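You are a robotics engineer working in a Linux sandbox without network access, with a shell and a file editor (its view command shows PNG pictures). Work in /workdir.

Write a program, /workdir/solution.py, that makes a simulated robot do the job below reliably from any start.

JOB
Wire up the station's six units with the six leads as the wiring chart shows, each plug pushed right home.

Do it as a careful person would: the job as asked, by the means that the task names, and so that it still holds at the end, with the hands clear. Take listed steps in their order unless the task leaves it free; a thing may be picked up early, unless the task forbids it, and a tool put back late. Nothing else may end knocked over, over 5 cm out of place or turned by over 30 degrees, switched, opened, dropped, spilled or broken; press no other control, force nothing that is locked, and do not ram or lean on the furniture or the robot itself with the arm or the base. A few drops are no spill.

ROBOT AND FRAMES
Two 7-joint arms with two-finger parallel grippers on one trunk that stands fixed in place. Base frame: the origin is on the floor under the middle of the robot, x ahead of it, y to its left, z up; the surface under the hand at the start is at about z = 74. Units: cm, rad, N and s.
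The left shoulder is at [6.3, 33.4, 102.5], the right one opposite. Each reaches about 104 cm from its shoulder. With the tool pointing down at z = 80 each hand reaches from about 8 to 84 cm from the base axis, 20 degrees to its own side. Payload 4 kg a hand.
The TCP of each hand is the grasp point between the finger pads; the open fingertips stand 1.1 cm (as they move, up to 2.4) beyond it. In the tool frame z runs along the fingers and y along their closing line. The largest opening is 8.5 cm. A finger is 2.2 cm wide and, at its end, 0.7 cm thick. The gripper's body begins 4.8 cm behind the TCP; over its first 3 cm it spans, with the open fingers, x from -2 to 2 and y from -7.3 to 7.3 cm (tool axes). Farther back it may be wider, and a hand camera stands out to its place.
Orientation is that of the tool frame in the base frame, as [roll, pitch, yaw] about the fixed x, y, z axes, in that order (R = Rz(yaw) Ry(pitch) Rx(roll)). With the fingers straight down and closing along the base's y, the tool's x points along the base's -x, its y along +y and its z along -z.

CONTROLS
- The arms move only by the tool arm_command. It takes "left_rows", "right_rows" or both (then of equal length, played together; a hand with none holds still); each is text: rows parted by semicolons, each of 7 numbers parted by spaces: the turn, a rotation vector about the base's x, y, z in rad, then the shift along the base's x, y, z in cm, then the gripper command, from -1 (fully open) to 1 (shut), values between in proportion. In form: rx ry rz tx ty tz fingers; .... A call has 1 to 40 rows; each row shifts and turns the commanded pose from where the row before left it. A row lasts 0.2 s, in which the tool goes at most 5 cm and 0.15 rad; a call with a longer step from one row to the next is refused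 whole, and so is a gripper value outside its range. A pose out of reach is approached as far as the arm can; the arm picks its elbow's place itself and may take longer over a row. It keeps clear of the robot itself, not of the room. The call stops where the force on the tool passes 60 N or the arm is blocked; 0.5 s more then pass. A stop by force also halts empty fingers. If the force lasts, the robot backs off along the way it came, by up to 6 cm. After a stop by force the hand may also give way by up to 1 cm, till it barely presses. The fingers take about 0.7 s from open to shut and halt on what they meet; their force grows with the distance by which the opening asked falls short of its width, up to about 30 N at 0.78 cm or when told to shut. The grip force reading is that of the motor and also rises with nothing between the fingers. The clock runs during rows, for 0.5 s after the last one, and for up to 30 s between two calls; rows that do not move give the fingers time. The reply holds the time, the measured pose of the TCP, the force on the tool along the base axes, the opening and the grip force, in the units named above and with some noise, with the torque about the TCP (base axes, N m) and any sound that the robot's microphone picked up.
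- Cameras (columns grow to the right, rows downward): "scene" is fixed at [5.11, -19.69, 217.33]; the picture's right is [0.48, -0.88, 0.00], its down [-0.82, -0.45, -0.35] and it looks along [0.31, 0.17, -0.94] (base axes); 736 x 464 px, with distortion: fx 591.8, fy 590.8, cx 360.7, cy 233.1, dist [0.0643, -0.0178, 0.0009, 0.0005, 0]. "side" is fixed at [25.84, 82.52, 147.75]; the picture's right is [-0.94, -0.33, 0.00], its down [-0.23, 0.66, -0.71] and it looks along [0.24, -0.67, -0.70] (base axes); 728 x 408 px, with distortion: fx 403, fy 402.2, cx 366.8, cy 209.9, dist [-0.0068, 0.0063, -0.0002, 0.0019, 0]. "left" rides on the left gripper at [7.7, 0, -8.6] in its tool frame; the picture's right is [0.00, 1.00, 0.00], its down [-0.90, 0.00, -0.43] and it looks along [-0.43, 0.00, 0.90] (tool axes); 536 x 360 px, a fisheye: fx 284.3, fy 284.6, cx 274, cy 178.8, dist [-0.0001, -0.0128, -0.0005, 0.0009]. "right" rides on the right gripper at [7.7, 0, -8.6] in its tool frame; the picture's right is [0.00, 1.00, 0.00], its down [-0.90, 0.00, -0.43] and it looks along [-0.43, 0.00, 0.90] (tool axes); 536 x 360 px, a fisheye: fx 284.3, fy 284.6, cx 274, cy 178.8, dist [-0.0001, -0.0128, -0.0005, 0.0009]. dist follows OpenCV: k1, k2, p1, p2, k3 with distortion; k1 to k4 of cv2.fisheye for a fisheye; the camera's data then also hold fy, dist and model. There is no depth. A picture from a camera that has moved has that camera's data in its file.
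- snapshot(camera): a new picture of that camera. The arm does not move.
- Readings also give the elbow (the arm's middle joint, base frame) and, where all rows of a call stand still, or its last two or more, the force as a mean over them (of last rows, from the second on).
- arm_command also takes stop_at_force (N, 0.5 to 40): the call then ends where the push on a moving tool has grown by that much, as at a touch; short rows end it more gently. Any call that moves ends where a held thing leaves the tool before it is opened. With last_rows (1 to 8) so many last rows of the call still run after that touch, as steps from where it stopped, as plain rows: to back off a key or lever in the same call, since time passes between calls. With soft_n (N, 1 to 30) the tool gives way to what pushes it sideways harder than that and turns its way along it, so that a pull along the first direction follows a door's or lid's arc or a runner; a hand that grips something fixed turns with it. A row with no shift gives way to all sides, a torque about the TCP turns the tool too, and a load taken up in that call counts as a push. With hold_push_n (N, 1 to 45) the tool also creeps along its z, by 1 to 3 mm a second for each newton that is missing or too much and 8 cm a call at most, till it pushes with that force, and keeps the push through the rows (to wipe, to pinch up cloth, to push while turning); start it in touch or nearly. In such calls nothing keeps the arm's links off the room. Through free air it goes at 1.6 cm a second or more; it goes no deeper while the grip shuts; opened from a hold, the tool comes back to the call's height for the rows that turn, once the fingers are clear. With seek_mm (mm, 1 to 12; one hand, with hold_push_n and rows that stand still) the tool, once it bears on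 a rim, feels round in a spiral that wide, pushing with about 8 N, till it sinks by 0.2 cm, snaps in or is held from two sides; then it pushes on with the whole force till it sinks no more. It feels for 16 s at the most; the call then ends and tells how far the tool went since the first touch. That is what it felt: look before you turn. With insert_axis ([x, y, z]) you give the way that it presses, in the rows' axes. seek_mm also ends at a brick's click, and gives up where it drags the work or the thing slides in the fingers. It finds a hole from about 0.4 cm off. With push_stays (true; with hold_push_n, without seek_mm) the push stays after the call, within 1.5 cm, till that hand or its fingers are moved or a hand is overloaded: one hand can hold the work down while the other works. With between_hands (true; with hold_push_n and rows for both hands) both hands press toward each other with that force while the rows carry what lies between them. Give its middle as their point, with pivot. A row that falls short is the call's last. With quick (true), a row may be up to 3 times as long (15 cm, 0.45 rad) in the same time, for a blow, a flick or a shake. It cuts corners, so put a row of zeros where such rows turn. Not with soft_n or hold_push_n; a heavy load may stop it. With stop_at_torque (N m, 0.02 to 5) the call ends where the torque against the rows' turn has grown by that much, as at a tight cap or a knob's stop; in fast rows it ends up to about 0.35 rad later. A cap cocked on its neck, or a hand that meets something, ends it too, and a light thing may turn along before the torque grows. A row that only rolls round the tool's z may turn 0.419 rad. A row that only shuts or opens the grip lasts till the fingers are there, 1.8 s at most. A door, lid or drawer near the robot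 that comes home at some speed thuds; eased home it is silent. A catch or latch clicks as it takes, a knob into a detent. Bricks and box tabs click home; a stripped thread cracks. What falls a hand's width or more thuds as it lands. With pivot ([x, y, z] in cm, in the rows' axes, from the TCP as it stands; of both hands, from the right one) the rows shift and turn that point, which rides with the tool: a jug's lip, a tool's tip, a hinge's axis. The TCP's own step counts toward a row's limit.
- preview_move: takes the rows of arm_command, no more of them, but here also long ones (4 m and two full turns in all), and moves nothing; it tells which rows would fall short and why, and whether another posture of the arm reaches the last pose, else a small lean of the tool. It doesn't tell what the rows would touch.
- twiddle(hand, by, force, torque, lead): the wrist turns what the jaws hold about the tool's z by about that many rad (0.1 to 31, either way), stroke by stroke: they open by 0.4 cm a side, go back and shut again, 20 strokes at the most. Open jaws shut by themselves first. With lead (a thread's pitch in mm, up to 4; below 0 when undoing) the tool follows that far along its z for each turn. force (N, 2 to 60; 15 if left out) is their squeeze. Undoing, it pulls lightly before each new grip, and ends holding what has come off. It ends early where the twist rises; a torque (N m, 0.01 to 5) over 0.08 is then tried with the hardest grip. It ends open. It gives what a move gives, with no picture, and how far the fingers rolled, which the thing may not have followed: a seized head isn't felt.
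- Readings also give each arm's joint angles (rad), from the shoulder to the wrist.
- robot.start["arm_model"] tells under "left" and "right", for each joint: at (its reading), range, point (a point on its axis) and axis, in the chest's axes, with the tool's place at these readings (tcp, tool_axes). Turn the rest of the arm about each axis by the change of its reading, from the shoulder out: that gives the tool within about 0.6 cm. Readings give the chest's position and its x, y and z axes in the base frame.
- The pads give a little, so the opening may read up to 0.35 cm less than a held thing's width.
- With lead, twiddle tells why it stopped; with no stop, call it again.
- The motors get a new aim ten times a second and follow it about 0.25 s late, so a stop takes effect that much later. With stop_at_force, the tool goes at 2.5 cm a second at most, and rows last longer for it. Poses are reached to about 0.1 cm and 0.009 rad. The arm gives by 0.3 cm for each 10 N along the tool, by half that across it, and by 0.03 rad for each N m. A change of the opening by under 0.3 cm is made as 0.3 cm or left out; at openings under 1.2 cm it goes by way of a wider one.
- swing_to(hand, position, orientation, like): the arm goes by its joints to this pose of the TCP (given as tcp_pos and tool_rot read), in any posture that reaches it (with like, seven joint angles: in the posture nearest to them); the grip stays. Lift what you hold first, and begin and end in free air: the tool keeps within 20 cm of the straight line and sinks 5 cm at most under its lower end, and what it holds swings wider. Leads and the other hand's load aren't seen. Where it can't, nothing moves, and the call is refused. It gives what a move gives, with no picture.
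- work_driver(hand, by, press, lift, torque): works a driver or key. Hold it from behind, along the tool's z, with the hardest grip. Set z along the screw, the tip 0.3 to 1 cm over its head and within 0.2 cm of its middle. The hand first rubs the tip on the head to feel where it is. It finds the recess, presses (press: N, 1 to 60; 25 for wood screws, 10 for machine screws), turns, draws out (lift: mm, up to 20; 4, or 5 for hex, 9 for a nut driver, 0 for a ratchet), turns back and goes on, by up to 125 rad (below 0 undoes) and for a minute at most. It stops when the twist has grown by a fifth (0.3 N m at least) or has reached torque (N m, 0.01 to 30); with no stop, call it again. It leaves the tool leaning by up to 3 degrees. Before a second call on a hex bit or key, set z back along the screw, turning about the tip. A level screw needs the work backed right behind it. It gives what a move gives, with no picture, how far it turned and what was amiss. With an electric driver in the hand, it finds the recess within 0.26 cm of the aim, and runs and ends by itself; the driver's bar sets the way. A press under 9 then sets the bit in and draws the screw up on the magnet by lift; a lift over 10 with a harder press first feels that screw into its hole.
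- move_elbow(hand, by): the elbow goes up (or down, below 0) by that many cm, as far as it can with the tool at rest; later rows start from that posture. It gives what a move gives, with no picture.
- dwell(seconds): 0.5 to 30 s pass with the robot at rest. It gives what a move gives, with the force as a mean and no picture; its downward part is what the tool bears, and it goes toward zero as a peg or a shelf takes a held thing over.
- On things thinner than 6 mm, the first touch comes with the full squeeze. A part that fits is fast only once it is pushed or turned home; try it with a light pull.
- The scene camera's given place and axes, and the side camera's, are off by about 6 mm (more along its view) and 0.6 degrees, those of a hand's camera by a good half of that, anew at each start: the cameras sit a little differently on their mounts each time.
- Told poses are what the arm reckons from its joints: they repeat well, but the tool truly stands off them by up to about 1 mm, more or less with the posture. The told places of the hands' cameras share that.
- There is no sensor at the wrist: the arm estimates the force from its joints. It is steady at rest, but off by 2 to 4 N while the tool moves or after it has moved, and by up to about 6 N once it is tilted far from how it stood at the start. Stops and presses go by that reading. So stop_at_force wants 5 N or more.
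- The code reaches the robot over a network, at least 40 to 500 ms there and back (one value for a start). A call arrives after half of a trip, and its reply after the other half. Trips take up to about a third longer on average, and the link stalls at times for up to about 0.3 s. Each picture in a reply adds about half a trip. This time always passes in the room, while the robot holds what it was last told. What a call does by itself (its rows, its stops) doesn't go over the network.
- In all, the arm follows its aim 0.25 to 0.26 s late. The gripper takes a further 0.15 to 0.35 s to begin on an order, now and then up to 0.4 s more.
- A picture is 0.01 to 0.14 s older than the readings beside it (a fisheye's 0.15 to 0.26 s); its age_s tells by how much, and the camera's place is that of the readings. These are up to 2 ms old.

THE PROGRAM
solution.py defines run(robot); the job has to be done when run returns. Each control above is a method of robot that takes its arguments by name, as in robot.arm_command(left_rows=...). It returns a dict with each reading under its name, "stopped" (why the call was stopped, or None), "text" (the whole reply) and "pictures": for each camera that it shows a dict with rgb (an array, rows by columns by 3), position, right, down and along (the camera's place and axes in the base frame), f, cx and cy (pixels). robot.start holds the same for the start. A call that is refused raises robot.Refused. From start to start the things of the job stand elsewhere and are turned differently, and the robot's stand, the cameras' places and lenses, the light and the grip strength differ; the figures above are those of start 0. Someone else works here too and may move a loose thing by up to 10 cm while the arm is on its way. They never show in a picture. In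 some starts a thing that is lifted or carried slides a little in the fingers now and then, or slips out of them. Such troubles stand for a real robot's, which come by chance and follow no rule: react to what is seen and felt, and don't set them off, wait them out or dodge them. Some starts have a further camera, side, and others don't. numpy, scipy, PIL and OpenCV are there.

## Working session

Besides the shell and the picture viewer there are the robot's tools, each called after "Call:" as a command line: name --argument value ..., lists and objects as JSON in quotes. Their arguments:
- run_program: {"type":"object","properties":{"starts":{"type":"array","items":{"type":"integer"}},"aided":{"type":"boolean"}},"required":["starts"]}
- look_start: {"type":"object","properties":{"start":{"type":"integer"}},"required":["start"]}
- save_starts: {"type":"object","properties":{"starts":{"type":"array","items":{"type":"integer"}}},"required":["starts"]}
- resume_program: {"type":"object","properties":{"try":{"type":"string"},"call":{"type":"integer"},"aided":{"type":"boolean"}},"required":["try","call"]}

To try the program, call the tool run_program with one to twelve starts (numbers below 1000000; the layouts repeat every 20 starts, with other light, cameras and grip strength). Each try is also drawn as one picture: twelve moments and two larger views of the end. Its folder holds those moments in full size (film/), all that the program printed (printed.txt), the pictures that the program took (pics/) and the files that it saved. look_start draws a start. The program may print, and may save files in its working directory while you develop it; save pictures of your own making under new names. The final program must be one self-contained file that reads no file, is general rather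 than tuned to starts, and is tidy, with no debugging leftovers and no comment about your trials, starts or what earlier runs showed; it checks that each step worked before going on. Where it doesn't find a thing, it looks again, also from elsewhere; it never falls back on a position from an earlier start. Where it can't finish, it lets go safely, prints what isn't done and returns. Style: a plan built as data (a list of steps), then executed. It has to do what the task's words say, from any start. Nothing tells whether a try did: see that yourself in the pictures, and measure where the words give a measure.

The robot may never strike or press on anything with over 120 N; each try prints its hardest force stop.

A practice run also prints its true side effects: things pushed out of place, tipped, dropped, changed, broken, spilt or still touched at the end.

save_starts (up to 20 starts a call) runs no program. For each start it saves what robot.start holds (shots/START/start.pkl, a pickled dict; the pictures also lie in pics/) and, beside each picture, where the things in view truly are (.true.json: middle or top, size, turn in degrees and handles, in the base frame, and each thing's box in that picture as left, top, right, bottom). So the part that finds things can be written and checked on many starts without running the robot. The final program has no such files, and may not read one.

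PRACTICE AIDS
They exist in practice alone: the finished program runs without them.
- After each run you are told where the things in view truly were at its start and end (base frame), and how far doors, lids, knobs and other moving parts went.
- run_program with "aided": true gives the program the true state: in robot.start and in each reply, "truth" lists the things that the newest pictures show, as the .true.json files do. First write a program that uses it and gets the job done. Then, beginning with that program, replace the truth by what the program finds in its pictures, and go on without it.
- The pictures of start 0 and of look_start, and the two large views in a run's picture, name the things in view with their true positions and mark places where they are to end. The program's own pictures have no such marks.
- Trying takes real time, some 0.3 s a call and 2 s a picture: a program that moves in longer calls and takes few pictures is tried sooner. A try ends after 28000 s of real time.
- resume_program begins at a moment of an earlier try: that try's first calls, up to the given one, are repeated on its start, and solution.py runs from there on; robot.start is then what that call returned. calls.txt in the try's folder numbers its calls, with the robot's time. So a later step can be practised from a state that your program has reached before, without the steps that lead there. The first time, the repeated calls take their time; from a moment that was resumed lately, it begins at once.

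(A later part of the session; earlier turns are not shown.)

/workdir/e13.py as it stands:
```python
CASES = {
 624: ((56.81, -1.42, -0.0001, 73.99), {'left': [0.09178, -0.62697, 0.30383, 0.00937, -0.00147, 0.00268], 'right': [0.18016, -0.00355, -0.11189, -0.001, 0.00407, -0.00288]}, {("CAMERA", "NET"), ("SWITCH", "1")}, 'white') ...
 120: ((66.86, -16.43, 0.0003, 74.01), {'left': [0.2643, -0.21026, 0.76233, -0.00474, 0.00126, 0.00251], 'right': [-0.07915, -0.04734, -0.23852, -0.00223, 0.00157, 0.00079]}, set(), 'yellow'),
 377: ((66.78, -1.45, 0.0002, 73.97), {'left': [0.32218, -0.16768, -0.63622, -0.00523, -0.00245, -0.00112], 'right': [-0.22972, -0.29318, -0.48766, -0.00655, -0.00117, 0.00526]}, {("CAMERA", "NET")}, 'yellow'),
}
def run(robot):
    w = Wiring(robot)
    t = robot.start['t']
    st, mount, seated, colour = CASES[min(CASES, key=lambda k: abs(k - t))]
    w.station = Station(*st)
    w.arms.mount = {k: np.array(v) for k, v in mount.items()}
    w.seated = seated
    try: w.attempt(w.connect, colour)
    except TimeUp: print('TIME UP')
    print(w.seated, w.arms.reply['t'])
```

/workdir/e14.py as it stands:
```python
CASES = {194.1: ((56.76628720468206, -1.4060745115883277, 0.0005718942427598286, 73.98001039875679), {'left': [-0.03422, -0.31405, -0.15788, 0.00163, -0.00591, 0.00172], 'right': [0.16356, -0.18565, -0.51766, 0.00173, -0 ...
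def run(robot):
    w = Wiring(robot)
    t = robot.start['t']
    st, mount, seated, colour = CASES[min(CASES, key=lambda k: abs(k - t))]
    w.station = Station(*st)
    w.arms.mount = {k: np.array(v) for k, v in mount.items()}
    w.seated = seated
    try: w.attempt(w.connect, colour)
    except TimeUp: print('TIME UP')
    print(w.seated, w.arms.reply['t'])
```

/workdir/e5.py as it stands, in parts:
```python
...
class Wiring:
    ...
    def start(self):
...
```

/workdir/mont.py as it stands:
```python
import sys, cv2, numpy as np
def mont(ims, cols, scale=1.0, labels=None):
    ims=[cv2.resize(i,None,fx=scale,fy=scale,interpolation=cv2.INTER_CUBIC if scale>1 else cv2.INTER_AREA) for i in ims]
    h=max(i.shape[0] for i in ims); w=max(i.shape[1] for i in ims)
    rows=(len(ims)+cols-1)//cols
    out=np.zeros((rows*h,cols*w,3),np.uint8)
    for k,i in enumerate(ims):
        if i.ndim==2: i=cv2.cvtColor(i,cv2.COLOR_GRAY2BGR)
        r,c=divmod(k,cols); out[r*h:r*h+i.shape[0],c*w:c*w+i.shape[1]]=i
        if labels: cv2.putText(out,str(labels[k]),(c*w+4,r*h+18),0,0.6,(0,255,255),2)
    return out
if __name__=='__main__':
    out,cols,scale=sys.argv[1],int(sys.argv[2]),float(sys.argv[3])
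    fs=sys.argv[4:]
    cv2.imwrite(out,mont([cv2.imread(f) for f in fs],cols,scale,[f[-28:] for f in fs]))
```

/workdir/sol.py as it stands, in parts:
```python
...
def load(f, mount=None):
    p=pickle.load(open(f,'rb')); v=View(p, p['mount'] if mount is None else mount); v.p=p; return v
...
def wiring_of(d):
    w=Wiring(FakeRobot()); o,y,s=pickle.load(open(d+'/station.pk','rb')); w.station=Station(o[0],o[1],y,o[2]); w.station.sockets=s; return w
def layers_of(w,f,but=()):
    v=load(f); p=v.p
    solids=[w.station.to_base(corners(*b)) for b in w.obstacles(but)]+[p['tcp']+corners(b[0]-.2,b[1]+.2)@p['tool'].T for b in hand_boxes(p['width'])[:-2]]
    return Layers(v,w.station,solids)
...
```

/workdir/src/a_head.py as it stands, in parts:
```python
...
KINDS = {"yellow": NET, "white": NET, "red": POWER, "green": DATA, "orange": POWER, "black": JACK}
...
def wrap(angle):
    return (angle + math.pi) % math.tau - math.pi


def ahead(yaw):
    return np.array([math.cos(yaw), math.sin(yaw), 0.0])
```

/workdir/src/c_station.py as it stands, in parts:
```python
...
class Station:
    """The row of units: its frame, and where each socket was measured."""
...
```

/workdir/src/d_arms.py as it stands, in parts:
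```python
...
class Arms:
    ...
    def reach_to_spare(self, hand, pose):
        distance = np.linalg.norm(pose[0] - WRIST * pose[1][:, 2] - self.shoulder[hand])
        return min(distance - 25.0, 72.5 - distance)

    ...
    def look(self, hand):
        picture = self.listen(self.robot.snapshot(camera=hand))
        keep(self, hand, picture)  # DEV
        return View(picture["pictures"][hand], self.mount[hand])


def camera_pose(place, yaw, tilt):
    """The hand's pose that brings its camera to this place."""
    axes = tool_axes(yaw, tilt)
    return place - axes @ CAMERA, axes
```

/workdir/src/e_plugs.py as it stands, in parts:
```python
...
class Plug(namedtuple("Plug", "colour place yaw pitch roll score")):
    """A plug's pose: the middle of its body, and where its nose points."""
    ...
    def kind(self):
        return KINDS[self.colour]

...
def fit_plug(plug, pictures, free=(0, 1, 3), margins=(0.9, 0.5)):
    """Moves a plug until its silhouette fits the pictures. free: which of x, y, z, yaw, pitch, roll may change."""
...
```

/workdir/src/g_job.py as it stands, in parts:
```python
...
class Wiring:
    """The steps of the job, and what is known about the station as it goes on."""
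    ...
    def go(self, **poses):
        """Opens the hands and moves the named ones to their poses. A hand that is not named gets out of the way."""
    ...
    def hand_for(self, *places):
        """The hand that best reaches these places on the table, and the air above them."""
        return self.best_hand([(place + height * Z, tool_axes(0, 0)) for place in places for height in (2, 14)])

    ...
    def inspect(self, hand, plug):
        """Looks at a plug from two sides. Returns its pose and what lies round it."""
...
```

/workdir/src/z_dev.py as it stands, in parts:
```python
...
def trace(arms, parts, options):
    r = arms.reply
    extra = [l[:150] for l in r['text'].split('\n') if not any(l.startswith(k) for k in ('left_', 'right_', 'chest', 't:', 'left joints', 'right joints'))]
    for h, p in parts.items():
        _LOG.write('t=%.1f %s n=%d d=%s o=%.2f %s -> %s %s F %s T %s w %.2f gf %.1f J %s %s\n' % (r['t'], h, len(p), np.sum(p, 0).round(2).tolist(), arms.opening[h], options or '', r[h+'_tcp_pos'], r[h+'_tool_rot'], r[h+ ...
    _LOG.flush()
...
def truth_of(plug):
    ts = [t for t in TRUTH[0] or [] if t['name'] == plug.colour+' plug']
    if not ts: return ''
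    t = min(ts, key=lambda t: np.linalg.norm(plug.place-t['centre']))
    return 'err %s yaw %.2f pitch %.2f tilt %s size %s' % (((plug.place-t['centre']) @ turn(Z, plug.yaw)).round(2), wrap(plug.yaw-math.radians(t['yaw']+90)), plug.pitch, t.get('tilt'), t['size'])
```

View /workdir/v.png

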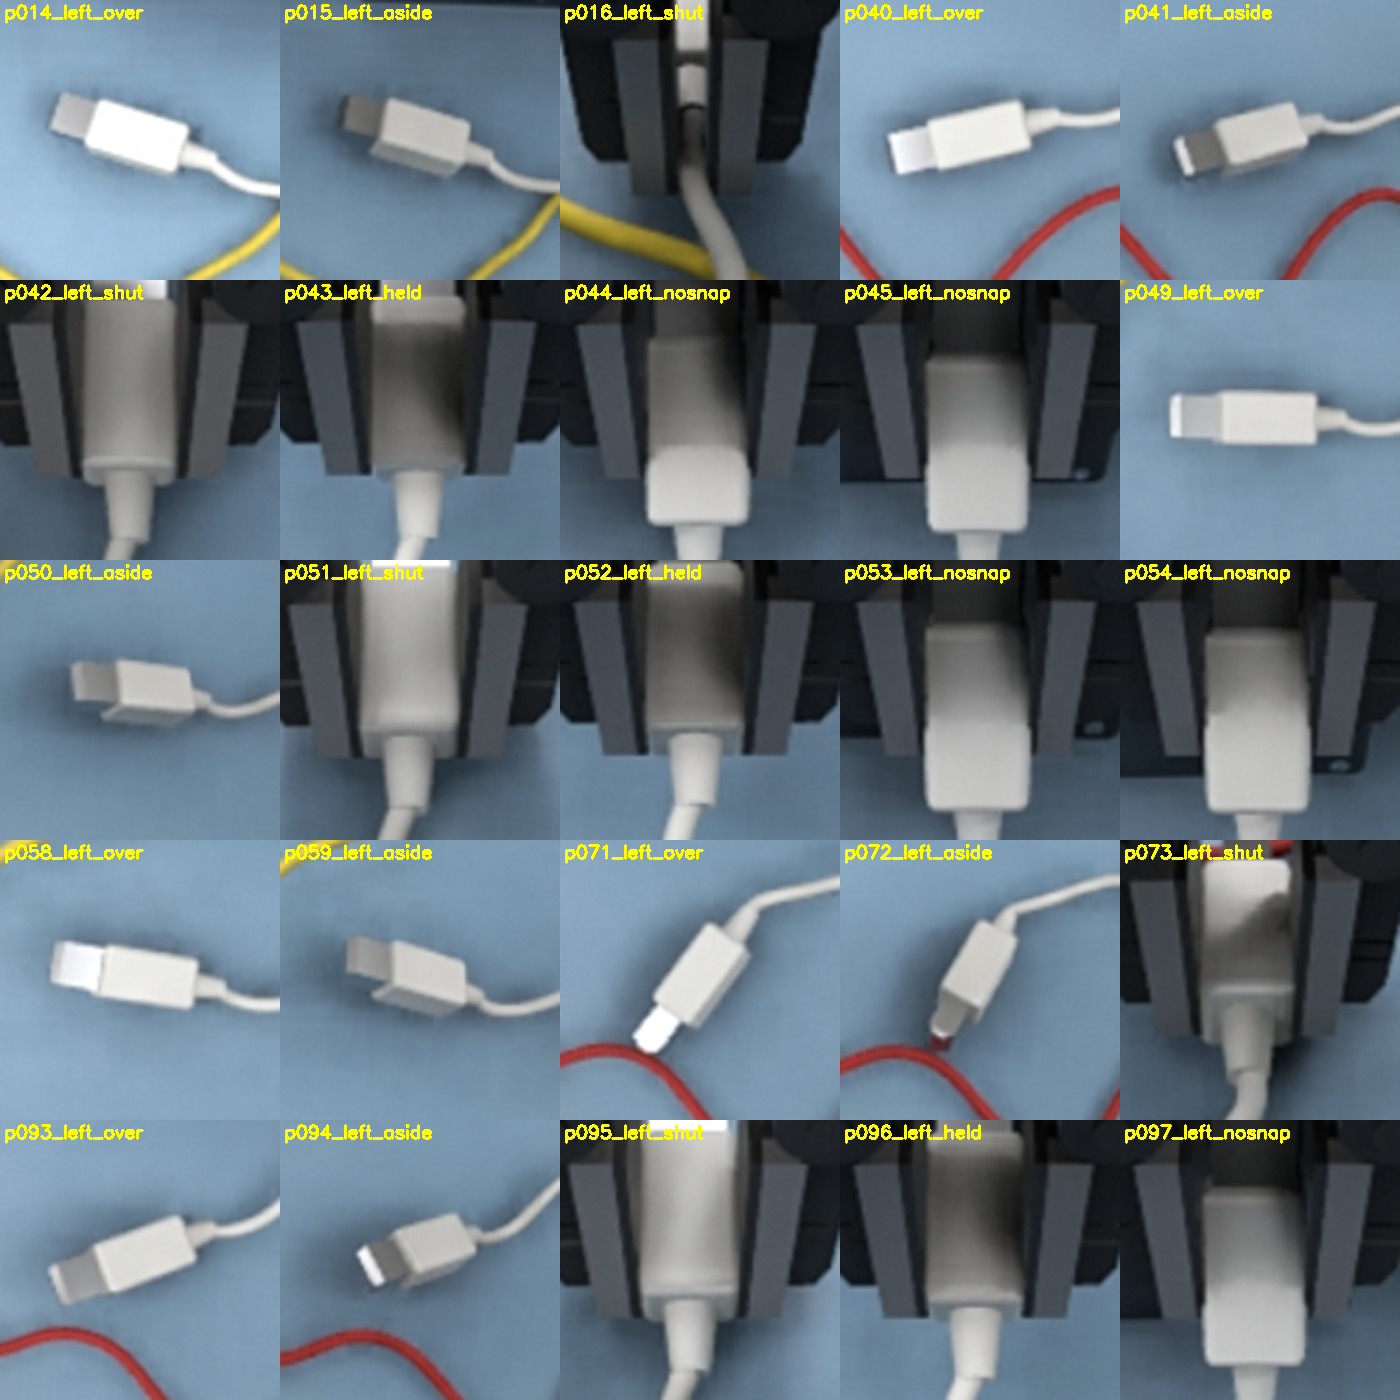

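```bash
cd /workdir; grep -c "does not go in" runs/0{24,25,26,27,28,32,36}_*/trace.txt | grep -v ":0"; ls -d runs/0{24,25,26,27,28,32,36}_* | wc -l; cat sol.py; cat t33.py | head -40; cat src/b_view.py
```

```text
runs/024_start47/trace.txt:1
runs/024_start48/trace.txt:1
runs/025_start60/trace.txt:1
runs/026_start87/trace.txt:1
runs/027_start100/trace.txt:1
runs/036_start231/trace.txt:4
runs/036_start247/trace.txt:3
74
import glob
__name__='sol'
for _f in sorted(glob.glob('/workdir/src/*.py')): exec(compile(open(_f).read(),_f,'exec'))
def load(f, mount=None):
    p=pickle.load(open(f,'rb')); v=View(p, p['mount'] if mount is None else mount); v.p=p; return v
np.set_printoptions(precision=3,suppress=True,linewidth=200)
from mont import mont
class FakeRobot:
    start=pickle.load(open('/workdir/shots/0/start.pkl','rb'))
    class Refused(Exception): pass
    def preview_move(self,**k): return {'text':''}
def wiring_of(d):
    w=Wiring(FakeRobot()); o,y,s=pickle.load(open(d+'/station.pk','rb')); w.station=Station(o[0],o[1],y,o[2]); w.station.sockets=s; return w
def layers_of(w,f,but=()):
    v=load(f); p=v.p
    solids=[w.station.to_base(corners(*b)) for b in w.obstacles(but)]+[p['tcp']+corners(b[0]-.2,b[1]+.2)@p['tool'].T for b in hand_boxes(p['width'])[:-2]]
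    return Layers(v,w.station,solids)
PAL=np.array([(90,90,90),(200,170,130),(0,230,255),(255,255,255),(0,0,230),(0,160,0),(0,130,255),(0,0,0)],np.uint8)
def label_img(L): return PAL[L.labels.astype(int)+2][::-1,::-1].copy()
def clutter_img(C,grasps=()):
    im=np.full(C.own.shape+(3,),220,np.uint8); im[C.distance['foreign']==0]=(90,90,90); im[C.distance['thick']==0]=(40,40,40); im[C.own]=(0,0,255)
    for g in grasps:
        for z,c in zip(finger_zones(g),((255,0,0),)):
            k=((C.station.to_own(z.reshape(-1,3))-C.corner)[:,:2]/C.STEP).round().astype(int); im[k[:,0],k[:,1]]=c
    return im[::-1,::-1].copy()
import json,cv2
src=open('old/final_034.py').read(); exec(src)
st=Station(66.8,-1.5,0.0,74.0)
def view(n):
    j=json.load(open('runs/034_start218/pics/%s.json'%n)); j['rgb']=cv2.imread('runs/034_start218/pics/%s.png'%n)[...,::-1]
    return View(j)
for n,colour,s in (('100_left','yellow',('CAMERA','NET')),('129_left','yellow',('SWITCH','1')),('217_left','yellow',('SWITCH','1')),('504_left','yellow',('SWITCH','1')),('502_left','yellow',('SWITCH','1')),('549_left','yellow',('CAMERA','NET')),('551_left','yellow',('SWITCH','1')),('553_left','white',('SWITCH','3')),('555_left','white',('INTERFACE','NET'))):
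    v=view(n); L=Layers(v,st,[st.to_base(corners(*b)) for b in unit_boxes()])
    home=Plug(colour,st.sockets[s]-1.4*X,0.,0.,0.,0.)
    p=fit_plug(home,[L]); print(n,s,(p.place-home.place).round(3),round(p.yaw,3),round(p.score,2),v.place.round(1))
# ---------------------------------------------------------------- pictures

class View:
    """A hand camera's picture: fisheye geometry, and colours balanced to the table's."""

    def __init__(self, picture, mount=None):
        u, _, v = np.linalg.svd(np.array([picture["right"], picture["down"], picture["along"]], float))
        self.told_axes, self.told_place = u @ v, np.array(picture["position"], float)
        self.focal = np.array([picture["f"], picture.get("fy", picture["f"])])
        self.centre = np.array([picture["cx"], picture["cy"]])
        self.dist = np.array(picture["dist"], float)
        self.set_mount(np.zeros(6) if mount is None else mount)
        rgb = np.asarray(picture["rgb"], np.float32)
        red, green, blue = np.moveaxis(cv2.GaussianBlur(rgb, (0, 0), 1.0), -1, 0)
        table = (green > 1.05 * red) & (blue > green) & (blue < 1.3 * green) & (green > 60)
        self.image = rgb / (np.median(rgb[table], 0) if table.sum() > 500 else 150 * TABLE_COLOUR) * TABLE_COLOUR
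        self.size = np.array(rgb.shape[1::-1])

    def set_mount(self, mount):
        """mount: how far the camera is off its told pose; a shift and a turn in its own axes."""
        self.place = self.told_place + mount[:3] @ self.told_axes
        self.axes = Rotation.from_rotvec(mount[3:]).as_matrix() @ self.told_axes

    def bend(self, angle):
        a, k = angle * angle, self.dist
        return 1 + a * (k[0] + a * (k[1] + a * (k[2] + a * k[3])))

    def pixel(self, points):
        q = (np.asarray(points, float) - self.place) @ self.axes.T
        radius = np.hypot(q[..., 0], q[..., 1]) + 1e-9
        angle = np.minimum(np.arctan2(radius, q[..., 2]), 1.6)
        return q[..., :2] * (angle * self.bend(angle) / radius)[..., None] * self.focal + self.centre

    def ray(self, pixels):
        m = (np.asarray(pixels, float) - self.centre) / self.focal
        radius = np.hypot(m[..., 0], m[..., 1]) + 1e-9
        angle = radius
        for _ in range(5):
            angle = radius / self.bend(angle)
        return np.concatenate([m * (np.sin(angle) / radius)[..., None], np.cos(angle)[..., None]], -1) @ self.axes

    def on_level(self, pixels, z):
        ray = self.ray(pixels)
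        return self.place + ray * ((z - self.place[2]) / np.minimum(ray[..., 2], -0.05))[..., None]

    def shows(self, points, margin=6):
        pixels = self.pixel(points)
        inside = ((pixels > margin) & (pixels < self.size - margin)).all(-1)
        return inside & (np.linalg.norm(pixels - self.centre, axis=-1) < 1.02 * self.focal[0] - margin)

    def sample(self, layer, points, outside=0.0, blend=cv2.INTER_LINEAR):
        """The layer's values at a 2-D array of points."""
        pixels = self.pixel(points).astype(np.float32)
        return cv2.remap(layer, pixels[..., 0], pixels[..., 1], blend, borderValue=(outside,) * 3)


def grid(origin, first, second, steps_first, steps_second):
    return origin + steps_first[:, None, None] * first + steps_second[None, :, None] * second


def tint(colours):
    """Warmth, greenness and brightness, scaled so that 1 is a clear difference."""
    red, green, blue = np.moveaxis(np.asarray(colours, np.float32), -1, 0)
    total = red + green + blue + 0.15
    return np.stack([8 * (red - blue) / total, 6 * (2 * green - red - blue) / total, 1.5 * np.log(total)], -1)
```

```bash
cd /workdir && cat > t36.py <<'E'
exec(open('sol.py').read())
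import sys,re
def cases(d):
    L=open(d+'/trace.txt').read().split('\n'); out=[]; last=None
    for i,l in enumerate(L):
        m=re.match(r'   picture p(\d+)_(\w+)_aside',l)
        if m: last=int(m.group(1))
        if l.startswith('  body '):
            res=[]
            for k in L[i+1:]:
                if k.startswith(('  seek','  push','  SETBACK')): res.append(k.strip()[:44])
                if k.startswith(('##','  seated')): break
            out.append((last,res))
    return out
def resting(plug,pitch,table):
    k=plug.kind
    return plug._replace(place=np.array([*plug.place[:2],table+k.height/2*math.cos(pitch)+k.length/2*abs(math.sin(pitch))]),pitch=pitch,roll=0.)
def study(d,n):
    w=wiring_of(d); p,w.seated=pickle.load(open(d+'/plug%03d.pk'%n,'rb')); p=Plug(*p)
    pics=[layers_of(w,glob.glob(d+'/p%03d_*.pkl'%k)[0]) for k in (n-1,n)]
    fits=[fit_plug(resting(p,a,w.station.origin[2]),pics,margins=(0.7,0.5)) for a in (-0.15,0,0.15,0.3,0.45)]
    best=max(fits,key=lambda f:f.score)
    free=fit_plug(best,pics,(0,1,2,3,4),margins=(0.5,))
    return p,fits,free,w
if __name__=='sol' and len(sys.argv)>1:
  for d in sys.argv[1:]:
    for n,res in cases(d):
        p,fits,free,w=study(d,n)
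        print(d[5:],n,p.colour,'was %.2f z%.2f %.2f |'%(p.pitch,p.place[2]-w.station.origin[2]-p.kind.height/2,p.score),' '.join('%.2f'%f.score for f in fits),'| free %.2f z%.2f %.2f'%(free.pitch,free.place[2]-w.station.origin[2]-p.kind.height/2,free.score),res[:1],len(res),flush=True)
E
python3 t36.py runs/036_start231 runs/036_start247
```

```text
036_start231 23 yellow was 0.00 z-0.00 0.78 | 0.77 0.78 0.78 0.78 0.78 | free 0.14 z0.07 0.78 ['seek True [0.1  0.05 0.06]'] 1
036_start231 30 yellow was 0.00 z0.00 0.87 | 0.86 0.87 0.84 0.83 0.83 | free -0.06 z-0.28 0.87 ['seek True [ 0.29 -0.02  0.08]'] 1
036_start231 41 white was -0.38 z0.06 0.80 | 0.78 0.80 0.80 0.78 0.75 | free -0.16 z-0.07 0.80 ['seek False [-0.55 -0.01 -0.93]'] 5
036_start231 50 white was 0.00 z0.00 0.69 | 0.69 0.71 0.74 0.74 0.75 | free 0.43 z0.52 0.75 ['seek False [-1.    0.23 -0.17]'] 5
036_start231 65 white was 0.00 z0.00 0.74 | 0.75 0.76 0.76 0.76 0.74 | free 0.12 z0.19 0.76 ['seek True [0.32 0.1  0.  ]'] 1
036_start231 72 white was 0.00 z-0.00 0.82 | 0.83 0.84 0.84 0.83 0.80 | free -0.06 z-0.22 0.85 ["SETBACK Setback('the plug does not lie flat'"] 1
036_start231 83 white was 0.00 z-0.00 0.83 | 0.86 0.85 0.86 0.88 0.86 | free 0.30 z0.38 0.88 ["SETBACK Setback('the plug does not lie flat'"] 1
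036_start231 94 white was 0.00 z0.00 0.73 | 0.73 0.74 0.77 0.78 0.79 | free 0.47 z0.47 0.79 ['seek False [-0.92 -0.28  0.63]'] 5
036_start231 103 white was 0.00 z0.00 0.82 | 0.85 0.85 0.86 0.88 0.87 | free 0.33 z0.35 0.88 ["SETBACK Setback('the plug does not lie flat'"] 1
036_start231 114 white was 0.00 z0.00 0.81 | 0.84 0.83 0.84 0.86 0.85 | free 0.41 z0.44 0.86 ["SETBACK Setback('the plug does not lie flat'"] 1
036_start231 125 white was 0.00 z-0.00 0.80 | 0.84 0.83 0.85 0.86 0.85 | free 0.44 z0.41 0.87 ["SETBACK Setback('the plug does not lie flat'"] 1
036_start231 136 white was 0.00 z0.00 0.74 | 0.75 0.76 0.79 0.81 0.80 | free 0.32 z0.40 0.81 ['seek False [-0.62 -0.02 -1.25]'] 5
036_start231 145 white was 0.00 z0.00 0.78 | 0.79 0.79 0.80 0.82 0.81 | free 0.41 z0.28 0.83 ["SETBACK Setback('the plug does not lie flat'"] 1
036_start231 156 white was 0.00 z-0.00 0.78 | 0.82 0.82 0.83 0.86 0.86 | free 0.54 z0.47 0.86 ["SETBACK Setback('the plug does not lie flat'"] 1
036_start231 177 green was 0.00 z-0.00 0.87 | 0.88 0.87 0.84 0.82 0.81 | free -0.23 z-0.08 0.90 ['seek False [-0.48 -0.    0.21]'] 2
036_start231 184 green was 0.00 z0.00 0.85 | 0.84 0.85 0.82 0.81 0.79 | free 0.03 z-0.26 0.86 ['seek True [0.26 0.07 0.03]'] 1
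036_start231 195 orange was 0.00 z-0.00 0.90 | 0.89 0.90 0.87 0.83 0.80 | free -0.01 z0.01 0.90 ['seek True [ 0.56  0.08 -0.01]'] 1
036_start231 202 orange was 0.00 z-0.00 0.84 | 0.86 0.84 0.86 0.82 0.75 | free -0.02 z0.22 0.87 ['seek True [0.4  0.07 0.03]'] 1
036_start231 213 black was 0.00 z0.00 0.81 | 0.79 0.81 0.79 0.76 0.73 | free -0.03 z-0.09 0.81 ['seek True [ 0.71  0.1  -0.08]'] 1
036_start231 220 black was 0.00 z0.00 0.81 | 0.77 0.80 0.79 0.74 0.68 | free 0.01 z-0.08 0.81 ['seek True [ 0.89  0.08 -0.08]'] 1
036_start231 231 red was 0.00 z-0.00 0.86 | 0.83 0.85 0.87 0.85 0.79 | free 0.20 z0.10 0.87 ['seek True [ 0.49  0.06 -0.08]'] 1
036_start231 238 red was 0.00 z0.00 0.88 | 0.86 0.88 0.87 0.81 0.74 | free 0.03 z0.09 0.89 ['seek False [-0.14  0.04 -0.01]'] 2
036_start231 256 white was 0.35 z0.41 0.85 | 0.82 0.82 0.83 0.85 0.85 | free 0.45 z0.44 0.86 ["SETBACK Setback('the plug does not lie flat'"] 1
036_start231 267 white was -0.51 z0.25 0.85 | 0.83 0.82 0.84 0.86 0.86 | free 0.55 z0.52 0.86 ["SETBACK Setback('the plug does not lie flat'"] 1
036_start231 278 white was 0.00 z0.00 0.66 | 0.66 0.67 0.67 0.66 0.65 | free 0.03 z0.19 0.68 ["SETBACK Setback('the plug does not lie flat'"] 1
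036_start231 295 white was 0.18 z0.66 0.77 | 0.73 0.70 0.74 0.75 0.75 | free 0.23 z0.70 0.77 ['seek True [0.41 0.04 0.35]'] 1
036_start231 362 white was 0.00 z-0.00 0.75 | 0.76 0.77 0.77 0.77 0.75 | free 0.11 z0.19 0.77 ['seek True [0.49 0.08 0.  ]'] 1
036_start247 19 yellow was 0.00 z0.00 0.83 | 0.81 0.84 0.83 0.84 0.85 | free 0.52 z0.23 0.87 ['seek True [0.46 0.03 0.43]'] 1
036_start247 32 yellow was 0.00 z0.00 0.88 | 0.84 0.88 0.86 0.82 0.78 | free 0.00 z0.04 0.88 ['seek True [0.1  0.03 0.02]'] 1
036_start247 49 white was 0.04 z0.56 0.82 | 0.81 0.75 0.79 0.81 0.80 | free 0.05 z0.58 0.83 ['seek False [-0.3   0.01  0.49]'] 2
036_start247 56 white was -0.35 z0.08 0.80 | 0.78 0.80 0.80 0.79 0.76 | free 0.35 z0.22 0.83 ['seek False [-0.77  0.06 -0.94]'] 5
036_start247 65 white was 0.00 z-0.00 0.72 | 0.75 0.73 0.76 0.77 0.76 | free 0.32 z0.64 0.77 ['seek False [-0.83  0.04  0.6 ]'] 5
036_start247 80 white was 0.00 z0.00 0.71 | 0.69 0.72 0.74 0.76 0.77 | free 0.52 z0.39 0.77 ['seek False [-1.04 -1.08 -0.05]'] 5
036_start247 89 white was 0.29 z0.65 0.76 | 0.70 0.68 0.73 0.77 0.77 | free 0.32 z0.68 0.78 ['seek True [ 0.38 -0.05  0.09]'] 1
036_start247 106 green was 0.00 z0.00 0.80 | 0.79 0.80 0.82 0.84 0.86 | free 0.42 z0.23 0.87 ['seek True [0.08 0.05 0.07]'] 1
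036_start247 113 green was 0.00 z0.00 0.90 | 0.90 0.90 0.87 0.85 0.85 | free -0.19 z0.10 0.91 ['seek True [0.15 0.02 0.19]'] 1
036_start247 124 orange was 0.00 z-0.00 0.88 | 0.85 0.88 0.87 0.80 0.71 | free 0.01 z0.06 0.88 ['seek True [0.17 0.02 0.04]'] 1
036_start247 131 orange was 0.00 z0.00 0.87 | 0.85 0.87 0.88 0.86 0.80 | free 0.16 z0.19 0.88 ['seek True [ 0.25  0.04 -0.  ]'] 1
036_start247 142 black was 0.00 z-0.00 0.75 | 0.71 0.75 0.73 0.68 0.62 | free 0.01 z-0.01 0.75 ['seek True [0.3  0.05 0.03]'] 1
036_start247 149 black was 0.00 z0.00 0.84 | 0.81 0.84 0.83 0.81 0.76 | free 0.13 z-0.08 0.84 ['seek True [ 0.28  0.02 -0.03]'] 1
036_start247 166 red was 0.00 z0.00 0.89 | 0.87 0.89 0.85 0.81 0.77 | free -0.01 z-0.04 0.89 ['seek True [0.26 0.05 0.06]'] 1
036_start247 173 red was 0.00 z-0.00 0.90 | 0.87 0.90 0.87 0.81 0.74 | free -0.01 z0.05 0.90 ['seek True [0.33 0.04 0.11]'] 1
```

```bash
cd /workdir && cat > t37.py <<'E'
exec(open('t36.py').read().replace("if __name__=='sol' and","if 0 and"))
tot=0
for d in sorted(glob.glob('runs/02[45678]_*')+glob.glob('runs/03[26]_*')):
    for n,res in cases(d):
        p=Plug(*pickle.load(open(d+'/plug%03d.pk'%n,'rb'))[0]); tot+=1
        z=p.place[2]-74-p.kind.height/2
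        bad=any('does not go' in r for r in res)
        m=re.search(r'\[(.*?)\]',res[0]) if res else None
        dz=float(m.group(1).split()[2]) if m else 0
        if p.pitch or bad or abs(dz)>0.33: print(d[5:],n,p.colour,'p %.2f z %.2f s %.2f'%(p.pitch,z,p.score),res[0][:32] if res else '',len(res),'REFUSED'*bad)
print(tot)
E
python3 t37.py; cat mkres.py
```

```text
024_start40 108 black p 0.00 z -0.01 s 0.79 seek True [ 0.81 -0.13  0.4 ] 1 
024_start47 23 yellow p 0.00 z -0.02 s 0.75 seek False [0.05 0.18 0.04] 5 REFUSED
024_start48 40 white p 0.00 z -0.02 s 0.88 seek False [ 0.88 -1.02  0.44] 5 REFUSED
024_start49 72 orange p 0.00 z -0.02 s 0.89 seek True [ 0.95 -0.14  0.67] 1 
024_start50 99 black p 0.00 z 0.02 s 0.79 seek True [0.93 0.02 0.8 ] 1 
024_start50 106 black p 0.00 z 0.02 s 0.82 seek True [0.85 0.12 0.78] 1 
025_start58 106 black p 0.00 z 0.01 s 0.81 seek True [0.63 0.12 0.73] 1 
025_start59 23 yellow p 0.00 z -0.03 s 0.90 seek False [-0.29 -0.16  0.36] 2 
025_start59 62 green p 0.00 z -0.03 s 0.87 seek False [-0.45  0.03  0.35] 2 
025_start60 35 yellow p 0.00 z -0.03 s 0.88 seek True [ 0.41 -0.05  0.44] 1 
025_start60 58 white p -0.07 z 0.19 s 0.82 seek True [0.4  0.02 0.22] 1 
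025_start60 133 red p 0.00 z -0.03 s 0.87 seek False [-0.46  0.01  0.43] 5 REFUSED
025_start60 142 red p -0.14 z 0.27 s 0.89 seek True [ 0.23 -0.01  0.16] 1 
025_start67 25 yellow p 0.00 z -0.08 s 0.85 seek True [ 0.11 -0.06  0.34] 1 
025_start67 225 white p -0.27 z 0.52 s 0.73 SETBACK Setback('the plug does n 1 
025_start67 234 white p -0.28 z 0.49 s 0.74 SETBACK Setback('the plug does n 1 
025_start67 243 white p -0.28 z 0.56 s 0.74 SETBACK Setback('the plug does n 1 
025_start67 267 white p -0.07 z 0.38 s 0.73 SETBACK Setback('the plug does n 1 
025_start67 277 white p -0.07 z 0.33 s 0.74 SETBACK Setback('the plug does n 1 
026_start67 25 yellow p 0.00 z -0.08 s 0.84 seek True [ 0.06 -0.04  0.35] 1 
026_start79 23 yellow p 0.00 z -0.04 s 0.90 seek False [ 0.81 -0.19  0.62] 2 
026_start87 93 white p 0.14 z 0.74 s 0.85 seek False [-0.94 -0.14  0.58] 5 REFUSED
026_start87 102 white p -0.07 z 0.67 s 0.90 seek False [-0.72 -0.09  0.89] 2 
027_start100 97 orange p 0.02 z 0.46 s 0.84 seek False [ 1.01  0.29 -0.28] 5 REFUSED
027_start100 106 orange p -0.16 z 0.31 s 0.89 seek True [ 0.18  0.   -0.  ] 1 
027_start65 108 orange p 0.00 z -0.03 s 0.86 seek False [-0.2  -0.22  0.63] 2 
027_start85 123 black p 0.00 z -0.01 s 0.77 seek True [ 0.93 -0.05  0.76] 1 
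028_start64 60 green p 0.00 z -0.00 s 0.83 seek True [ 0.24 -0.06  0.39] 1 
028_start76 89 black p 0.00 z -0.02 s 0.80 seek True [ 0.87 -0.08  0.35] 1 
028_start85 124 red p 0.00 z -0.01 s 0.86 seek True [1.09 0.02 0.88] 1 
028_start88 53 green p 0.00 z -0.02 s 0.82 seek False [-0.25  0.03  0.41] 2 
028_start99 23 yellow p 0.00 z -0.01 s 0.89 seek False [-0.08  0.01  0.74] 2 
028_start99 46 white p -0.26 z 0.17 s 0.73 seek False [-0.48  0.   -0.25] 2 
032_start142 89 orange p 0.00 z 0.00 s 0.88 seek False [-0.26 -0.14  0.62] 2 
032_start142 123 red p 0.00 z 0.00 s 0.89 seek False [-0.12 -0.25  0.89] 3 
032_start147 19 yellow p 0.00 z -0.02 s 0.81 seek False [-0.36 -0.14  0.84] 2 
032_start157 114 orange p 0.00 z -0.01 s 0.91 seek True [1.13 0.06 0.84] 1 
036_start220 42 yellow p 0.00 z -0.02 s 0.91 seek True [ 0.46 -0.14  0.37] 1 
036_start220 129 black p -0.22 z 0.64 s 0.71 SETBACK Setback('the fingers shu 1 
036_start227 19 yellow p 0.00 z 0.01 s 0.83 seek True [ 0.52 -0.01  0.38] 1 
036_start231 41 white p -0.38 z 0.03 s 0.80 seek False [-0.55 -0.01 -0.93] 5 REFUSED
036_start231 50 white p 0.00 z -0.03 s 0.69 seek False [-1.    0.23 -0.17] 5 REFUSED
036_start231 94 white p 0.00 z -0.03 s 0.73 seek False [-0.92 -0.28  0.63] 5 REFUSED
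036_start231 136 white p 0.00 z -0.03 s 0.74 seek False [-0.62 -0.02 -1.25] 5 REFUSED
036_start231 256 white p 0.35 z 0.38 s 0.85 SETBACK Setback('the plug does n 1 
036_start231 267 white p -0.51 z 0.21 s 0.85 SETBACK Setback('the plug does n 1 
036_start231 295 white p 0.18 z 0.63 s 0.77 seek True [0.41 0.04 0.35] 1 
036_start247 19 yellow p 0.00 z -0.02 s 0.83 seek True [0.46 0.03 0.43] 1 
036_start247 49 white p 0.04 z 0.54 s 0.82 seek False [-0.3   0.01  0.49] 2 
036_start247 56 white p -0.35 z 0.06 s 0.80 seek False [-0.77  0.06 -0.94] 5 REFUSED
036_start247 65 white p 0.00 z -0.02 s 0.72 seek False [-0.83  0.04  0.6 ] 5 REFUSED
036_start247 80 white p 0.00 z -0.02 s 0.71 seek False [-1.04 -1.08 -0.05] 5 REFUSED
036_start247 89 white p 0.29 z 0.63 s 0.76 seek True [ 0.38 -0.05  0.09] 1 
948
# mkres.py RUN:PIC:colour ... -> e14.py (resume harness), prints the call to resume from
import sys,glob,pickle,re
cases={}
for a in sys.argv[1:]:
    run,pic,colour=a.split(':'); d='runs/'+run; pic=int(pic)
    o,y,s=pickle.load(open(d+'/station.pk','rb')); mount={}; seated=set()
    for f in sorted(glob.glob(d+'/p*.pkl'))[12:pic+2]:
        p=pickle.load(open(f,'rb')); mount[p['hand']]=p['mount'].round(5).tolist()
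    for l in open(d+'/trace.txt'):
        if 'picture p%03d_'%pic in l: break
        m=re.match(r"  seated (\(.*?\)) ([\d.]+)",l)
        if m and float(m[2])>0.55: seated.add(eval(m[1]))
    snaps=[l.split() for l in open(d+'/calls.txt') if 'snapshot' in l]
    call,t=int(snaps[pic][0])-1,float(snaps[pic][1]); print(run,'call',call,t)
    cases[t]=((float(o[0]),float(o[1]),float(y),float(o[2])),mount,seated,colour)
open('e14.py','w').write('CASES = %r\n'%cases+open('e13.py').read().split('}\ndef run')[1].join(['def run','']))
```

```bash
cd /workdir && cat e14.py | cut -c1-200; cat build.py; cat ed.py; python3 mkres.py 036_start231:49:white 036_start231:40:white 036_start247:64:white 036_start247:105:green 036_start247:18:yellow 026_start87:92:white 027_start100:96:orange 025_start60:132:red 032_start142:122:red 028_start99:22:yellow 032_start147:18:yellow
```

```text
CASES = {194.1: ((56.76628720468206, -1.4060745115883277, 0.0005718942427598286, 73.98001039875679), {'left': [-0.03422, -0.31405, -0.15788, 0.00163, -0.00591, 0.00172], 'right': [0.16356, -0.18565, -
def run(robot):
    w = Wiring(robot)
    t = robot.start['t']
    st, mount, seated, colour = CASES[min(CASES, key=lambda k: abs(k - t))]
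    w.station = Station(*st)
    w.arms.mount = {k: np.array(v) for k, v in mount.items()}
    w.seated = seated
    try: w.attempt(w.connect, colour)
    except TimeUp: print('TIME UP')
    print(w.seated, w.arms.reply['t'])
import sys,glob,re
files=sorted(glob.glob('/workdir/src/*.py'))
final='final' in sys.argv
out=''
for f in files:
    if final and 'z_dev' in f: continue
    t=open(f).read().rstrip()+'\n\n\n'
    if final: t=''.join(l for l in t.splitlines(True) if not l.rstrip().endswith('# DEV'))
    out+=t
for f in sys.argv[1:]:
    if f!='final': out+=open(f).read()
open('/workdir/solution.py','w').write(out.rstrip()+'\n')
compile(out,'solution.py','exec'); print(len(out.splitlines()),'lines')
def sub(path, old, new, n=1):
    path='/workdir/src/'+path; t=open(path).read(); assert t.count(old)==n, (path, old, t.count(old)); open(path,'w').write(t.replace(old,new))
def between(path, a, b, new):
    path='/workdir/src/'+path; t=open(path).read(); assert t.count(a)==1,(a,t.count(a)); i=t.index(a); j=t.index(b,i+1) if b else len(t); open(path,'w').write(t[:i]+new+t[j:])
036_start231 call 158 298.4
036_start231 call 118 198.0
036_start247 call 262 488.6
036_start247 call 418 876.2
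036_start247 call 40 90.9
026_start87 call 338 512.7
027_start100 call 308 474.0
025_start60 call 450 756.6
032_start142 call 395 723.6
028_start99 call 60 120.4
032_start147 call 40 70.9
```

```bash
cd /workdir && cat > /tmp/mk16.py <<'E'
import pickle,re
src=open('e14.py').read().split('\n')[0]
exec(src)
L="036_start231:49 036_start231:40 036_start247:64 036_start247:105 036_start247:18 026_start87:92 027_start100:96 025_start60:132 032_start142:122 028_start99:22 032_start147:18".split()
P={}
for t,a in zip(CASES,L):
    r,n=a.split(':'); p=pickle.load(open('runs/%s/plug%03d.pk'%(r,int(n)+1),'rb'))[0]
    P[t]=(p[0],[float(v) for v in p[1]],float(p[2]))
open('e16.py','w').write(src+'\nPLUGS = %r\n'%P+'''
def run(robot):
    w = Wiring(robot)
    t = min(CASES, key=lambda k: abs(k - robot.start['t']))
    st, mount, w.seated, colour = CASES[t]
    w.station = Station(*st)
    w.arms.mount = {k: np.array(v) for k, v in mount.items()}
    pickle.dump((w.station.origin, w.station.yaw, w.station.sockets), open('station.pk', 'wb'))
    c, place, yaw = PLUGS[t]
    plug = Plug(c, np.array([*place[:2], st[3] + KINDS[c].height / 2]), yaw, 0.0, 0.0, 0.8)
    hand = w.hand_for(plug.place)
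    seen, _ = w.inspect(hand, plug)
    for way in (1, -1):
        psi = wrap(yaw + way * math.pi / 2)
        for d, h in ((14, 21), (20, 20)):
            pose = camera_pose(plug.place - d * ahead(psi) + h * Z, psi, 0.0)
            if abs(psi) < 2.1 and w.arms.reach_to_spare(hand, pose) > 0:
                w.go(**{hand: pose}); TAG[0] = 'side%d' % d; w.look(hand)
            else: print('skip', round(psi, 2), d, round(w.arms.reach_to_spare(hand, pose), 1), end='; ')
    print(truth_of(seen))
''')
E
python3 /tmp/mk16.py && python3 build.py e16.py
```

```text
1620 lines
```

Call:
resume_program --try "036_start231" --call 158 --aided true

```text
start 231: the program ran to its end; ended at 303 s after 8 calls; force stops 0; side effects: none; picture: runs/037_start231/film.png
truly, at the start (base frame, cm): yellow lead middle [63.2, 9.2, 74.3]; yellow plug middle [63.5, 25.5, 74.7], turned -1.0 degrees; yellow plug middle [62.9, -7.0, 74.7], turned 179.0 degrees; white lead middle [61.3, -2.4, 74.3]; white plug middle [66.7, 12.9, 74.7], turned -18.0 degrees; white plug middle [56.7, -18.0, 74.7], turned 162.0 degrees; red lead middle [47.3, 10.2, 74.2]; red plug middle [49.3, 25.9, 74.6], turned -7.0 degrees; red plug middle [45.5, -5.8, 74.6], turned 173.0 degrees; green lead middle [64.8, -31.0, 74.2]; green plug middle [65.0, -15.1, 74.5], turned -1.0 degrees; green plug middle [64.4, -47.0, 74.5], turned 179.0 degrees; orange lead middle [52.3, -40.9, 74.2]; orange plug middle [57.4, -25.8, 74.6], turned -19.0 degrees; orange plug middle [47.3, -56.1, 74.6], turned 162.0 degrees; black lead middle [53.3, -34.9, 74.4]
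truly, at the end (base frame, cm): yellow lead middle [61.9, 17.8, 76.5]; yellow plug middle [70.5, 21.5, 78.0], turned -90.0 degrees; yellow plug middle [70.6, 11.5, 78.0], turned -90.0 degrees; white lead middle [54.9, -2.9, 74.5]; white plug middle [54.9, 13.1, 75.1], turned 4.0 degrees; white plug middle [55.7, -19.0, 74.7], turned -178.0 degrees; red lead middle [47.3, 10.2, 74.2]; red plug middle [49.3, 25.9, 74.6], turned -7.0 degrees; red plug middle [45.5, -5.8, 74.6], turned 173.0 degrees; green lead middle [64.8, -31.0, 74.2]; green plug middle [65.0, -15.1, 74.5], turned -1.0 degrees; green plug middle [64.4, -47.0, 74.5], turned 179.0 degrees; orange lead middle [52.3, -40.9, 74.2]; orange plug middle [57.4, -25.8, 74.6], turned -19.0 degrees; orange plug middle [47.3, -56.1, 74.6], turned 162.0 degrees; black lead middle [53.3, -34.9, 74.4]
skip 3.1 14 11.1; skip 3.1 20 5.8; err [ 0.09  0.04 -0.43] yaw -0.02 pitch 0.00 tilt 107 size [1.5, 1.4, 5.1]
```

Call:
resume_program --try "036_start231" --call 118 --aided true

```text
start 231: the program ran to its end; ended at 207 s after 8 calls; force stops 0; side effects: none; picture: runs/038_start231/film.png
truly, at the start (base frame, cm): yellow lead middle [63.2, 9.2, 74.3]; yellow plug middle [63.5, 25.5, 74.7], turned -1.0 degrees; yellow plug middle [62.9, -7.0, 74.7], turned 179.0 degrees; white lead middle [61.3, -2.4, 74.3]; white plug middle [66.7, 12.9, 74.7], turned -18.0 degrees; white plug middle [56.7, -18.0, 74.7], turned 162.0 degrees; red lead middle [47.3, 10.2, 74.2]; red plug middle [49.3, 25.9, 74.6], turned -7.0 degrees; red plug middle [45.5, -5.8, 74.6], turned 173.0 degrees; green lead middle [64.8, -31.0, 74.2]; green plug middle [65.0, -15.1, 74.5], turned -1.0 degrees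; green plug middle [64.4, -47.0, 74.5], turned 179.0 degrees; orange lead middle [52.3, -40.9, 74.2]; orange plug middle [57.4, -25.8, 74.6], turned -19.0 degrees; orange plug middle [47.3, -56.1, 74.6], turned 162.0 degrees; black lead middle [53.3, -34.9, 74.4]
truly, at the end (base frame, cm): yellow lead middle [61.9, 17.8, 76.5]; yellow plug middle [70.5, 21.5, 78.0], turned -90.0 degrees; yellow plug middle [70.6, 11.5, 78.0], turned -90.0 degrees; white lead middle [53.0, -2.8, 74.3]; white plug middle [51.0, 13.0, 74.7], turned 14.0 degrees; white plug middle [56.1, -18.6, 74.7], turned -169.0 degrees; red lead middle [47.3, 10.2, 74.2]; red plug middle [49.3, 25.9, 74.6], turned -7.0 degrees; red plug middle [45.5, -5.8, 74.6], turned 173.0 degrees; green lead middle [64.8, -31.0, 74.2]; green plug middle [65.0, -15.1, 74.5], turned -1.0 degrees; green plug middle [64.4, -47.0, 74.5], turned 179.0 degrees; orange lead middle [52.3, -40.9, 74.2]; orange plug middle [57.4, -25.8, 74.6], turned -19.0 degrees; orange plug middle [47.3, -56.1, 74.6], turned 162.0 degrees; black lead middle [53.3, -34.9, 74.4]
skip -2.93 14 15.7; skip -2.93 20 11.0; err [-0.11  0.02 -0.03] yaw 0.01 pitch 0.00 tilt 90 size [1.5, 1.4, 5.1]
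```

Call:
resume_program --try "036_start247" --call 262 --aided true

```text
start 247: the program ran to its end; ended at 496 s after 6 calls; force stops 0; side effects: none; picture: runs/039_start247/film.png
truly, at the start (base frame, cm): yellow lead middle [50.5, 32.3, 74.4]; yellow plug middle [57.6, 46.7, 74.7], turned -20.0 degrees; yellow plug middle [46.6, 16.1, 74.7], turned 160.0 degrees; white lead middle [33.5, 21.6, 74.3]; white plug middle [36.5, 36.8, 74.7], turned 10.0 degrees; white plug middle [24.9, 8.5, 74.7], turned 146.0 degrees; red lead middle [33.9, 10.9, 74.4]; red plug middle [28.8, 26.0, 74.6], turned 17.0 degrees; red plug middle [39.5, -4.2, 74.6], turned -163.0 degrees; green lead middle [43.3, -18.9, 74.2]; green plug middle [47.2, -3.5, 74.5], turned -15.0 degrees; green plug middle [39.2, -34.4, 74.5], turned 165.0 degrees; orange lead middle [43.8, -31.2, 74.2]; orange plug middle [47.7, -15.7, 74.6], turned -14.0 degrees; orange plug middle [39.9, -46.7, 74.6], turned 166.0 degrees; black lead middle [27.9, -17.7, 74.2]
truly, at the end (base frame, cm): yellow lead middle [42.1, 33.4, 76.4]; yellow plug middle [50.5, 36.5, 78.0], turned -90.0 degrees; yellow plug middle [50.5, 26.5, 78.0], turned -90.0 degrees; white lead middle [38.9, 17.4, 75.4]; white plug middle [34.7, 32.2, 75.2], turned 6.0 degrees; white plug middle [50.5, 9.3, 78.0], turned -90.0 degrees; red lead middle [39.0, 10.4, 74.3]; red plug middle [32.3, 24.3, 74.7], turned 38.0 degrees; red plug middle [40.3, -5.1, 74.6], turned 173.0 degrees; green lead middle [43.3, -18.9, 74.2]; green plug middle [47.2, -3.5, 74.5], turned -15.0 degrees; green plug middle [39.2, -34.4, 74.5], turned 165.0 degrees; orange lead middle [43.8, -31.2, 74.2]; orange plug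 middle [47.7, -15.7, 74.6], turned -14.0 degrees; orange plug middle [39.9, -46.7, 74.6], turned 166.0 degrees; black lead middle [27.9, -17.7, 74.2]
skip -3.04 14 13.5; skip -3.04 20 18.6; skip 0.11 20 -2.9; err [ 0.17 -0.04 -0.52] yaw -0.00 pitch 0.00 tilt 106 size [1.5, 1.4, 5.1]
```

Call:
resume_program --try "036_start247" --call 418 --aided true

```text
start 247: the program ran to its end; ended at 886 s after 8 calls; force stops 0; side effects: none; picture: runs/040_start247/film.png
truly, at the start (base frame, cm): yellow lead middle [50.5, 32.3, 74.4]; yellow plug middle [57.6, 46.7, 74.7], turned -20.0 degrees; yellow plug middle [46.6, 16.1, 74.7], turned 160.0 degrees; white lead middle [33.5, 21.6, 74.3]; white plug middle [36.5, 36.8, 74.7], turned 10.0 degrees; white plug middle [24.9, 8.5, 74.7], turned 146.0 degrees; red lead middle [33.9, 10.9, 74.4]; red plug middle [28.8, 26.0, 74.6], turned 17.0 degrees; red plug middle [39.5, -4.2, 74.6], turned -163.0 degrees; green lead middle [43.3, -18.9, 74.2]; green plug middle [47.2, -3.5, 74.5], turned -15.0 degrees; green plug middle [39.2, -34.4, 74.5], turned 165.0 degrees; orange lead middle [43.8, -31.2, 74.2]; orange plug middle [47.7, -15.7, 74.6], turned -14.0 degrees; orange plug middle [39.9, -46.7, 74.6], turned 166.0 degrees; black lead middle [27.9, -17.7, 74.2]
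truly, at the end (base frame, cm): yellow lead middle [42.1, 33.4, 76.4]; yellow plug middle [50.5, 36.5, 78.0], turned -90.0 degrees; yellow plug middle [50.5, 26.5, 78.0], turned -90.0 degrees; white lead middle [42.2, 14.5, 76.5]; white plug middle [50.5, 18.5, 78.0], turned -90.0 degrees; white plug middle [50.5, 9.3, 78.0], turned -90.0 degrees; red lead middle [40.2, 12.1, 74.9]; red plug middle [31.5, 23.6, 74.8], turned 71.0 degrees; red plug middle [41.0, -3.6, 74.6], turned 178.0 degrees; green lead middle [43.2, -19.0, 74.2]; green plug middle [47.2, -3.5, 74.5], turned -15.0 degrees; green plug middle [39.1, -34.4, 74.5], turned 165.0 degrees; orange lead middle [33.6, -38.8, 74.3]; orange plug middle [34.5, -23.4, 74.6], turned -17.0 degrees; orange plug middle [39.9, -51.7, 74.6], turned -132.0 degrees; black lead middle [27.9, -17.7, 74.2]
skip 2.87 14 17.1; skip 2.87 20 22.3; err [ 0.02 -0.05  0.03] yaw -0.01 pitch 0.00 tilt 90 size [1.7, 1.1, 4.9]
```

Call:
resume_program --try "036_start247" --call 40 --aided true

```text
start 247: the program ran to its end; ended at 100 s after 8 calls; force stops 0; side effects: none; picture: runs/041_start247/film.png
truly, at the start (base frame, cm): yellow lead middle [50.5, 32.3, 74.4]; yellow plug middle [57.6, 46.7, 74.7], turned -20.0 degrees; yellow plug middle [46.6, 16.1, 74.7], turned 160.0 degrees; white lead middle [33.5, 21.6, 74.3]; white plug middle [36.5, 36.8, 74.7], turned 10.0 degrees; white plug middle [24.9, 8.5, 74.7], turned 146.0 degrees; red lead middle [33.9, 10.9, 74.4]; red plug middle [28.8, 26.0, 74.6], turned 17.0 degrees; red plug middle [39.5, -4.2, 74.6], turned -163.0 degrees; green lead middle [43.3, -18.9, 74.2]; green plug middle [47.2, -3.5, 74.5], turned -15.0 degrees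; green plug middle [39.2, -34.4, 74.5], turned 165.0 degrees; orange lead middle [43.8, -31.2, 74.2]; orange plug middle [47.7, -15.7, 74.6], turned -14.0 degrees; orange plug middle [39.9, -46.7, 74.6], turned 166.0 degrees; black lead middle [27.9, -17.7, 74.2]
truly, at the end (base frame, cm): yellow lead middle [50.5, 32.3, 74.4]; yellow plug middle [57.6, 46.7, 74.7], turned -20.0 degrees; yellow plug middle [46.6, 16.1, 74.7], turned 160.0 degrees; white lead middle [33.5, 21.6, 74.3]; white plug middle [36.5, 36.8, 74.7], turned 10.0 degrees; white plug middle [24.9, 8.5, 74.7], turned 146.0 degrees; red lead middle [33.9, 10.9, 74.4]; red plug middle [28.8, 26.0, 74.6], turned 17.0 degrees; red plug middle [39.5, -4.2, 74.6], turned -163.0 degrees; green lead middle [43.3, -18.9, 74.2]; green plug middle [47.2, -3.5, 74.5], turned -15.0 degrees; green plug middle [39.2, -34.4, 74.5], turned 165.0 degrees; orange lead middle [43.8, -31.2, 74.2]; orange plug middle [47.7, -15.7, 74.6], turned -14.0 degrees; orange plug middle [39.9, -46.7, 74.6], turned 166.0 degrees; black lead middle [27.9, -17.7, 74.2]
skip 2.79 14 19.6; skip 2.79 20 14.1; err [-0.09 -0.06 -0.02] yaw -0.00 pitch 0.00 tilt 90 size [1.5, 1.4, 5.1]
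```

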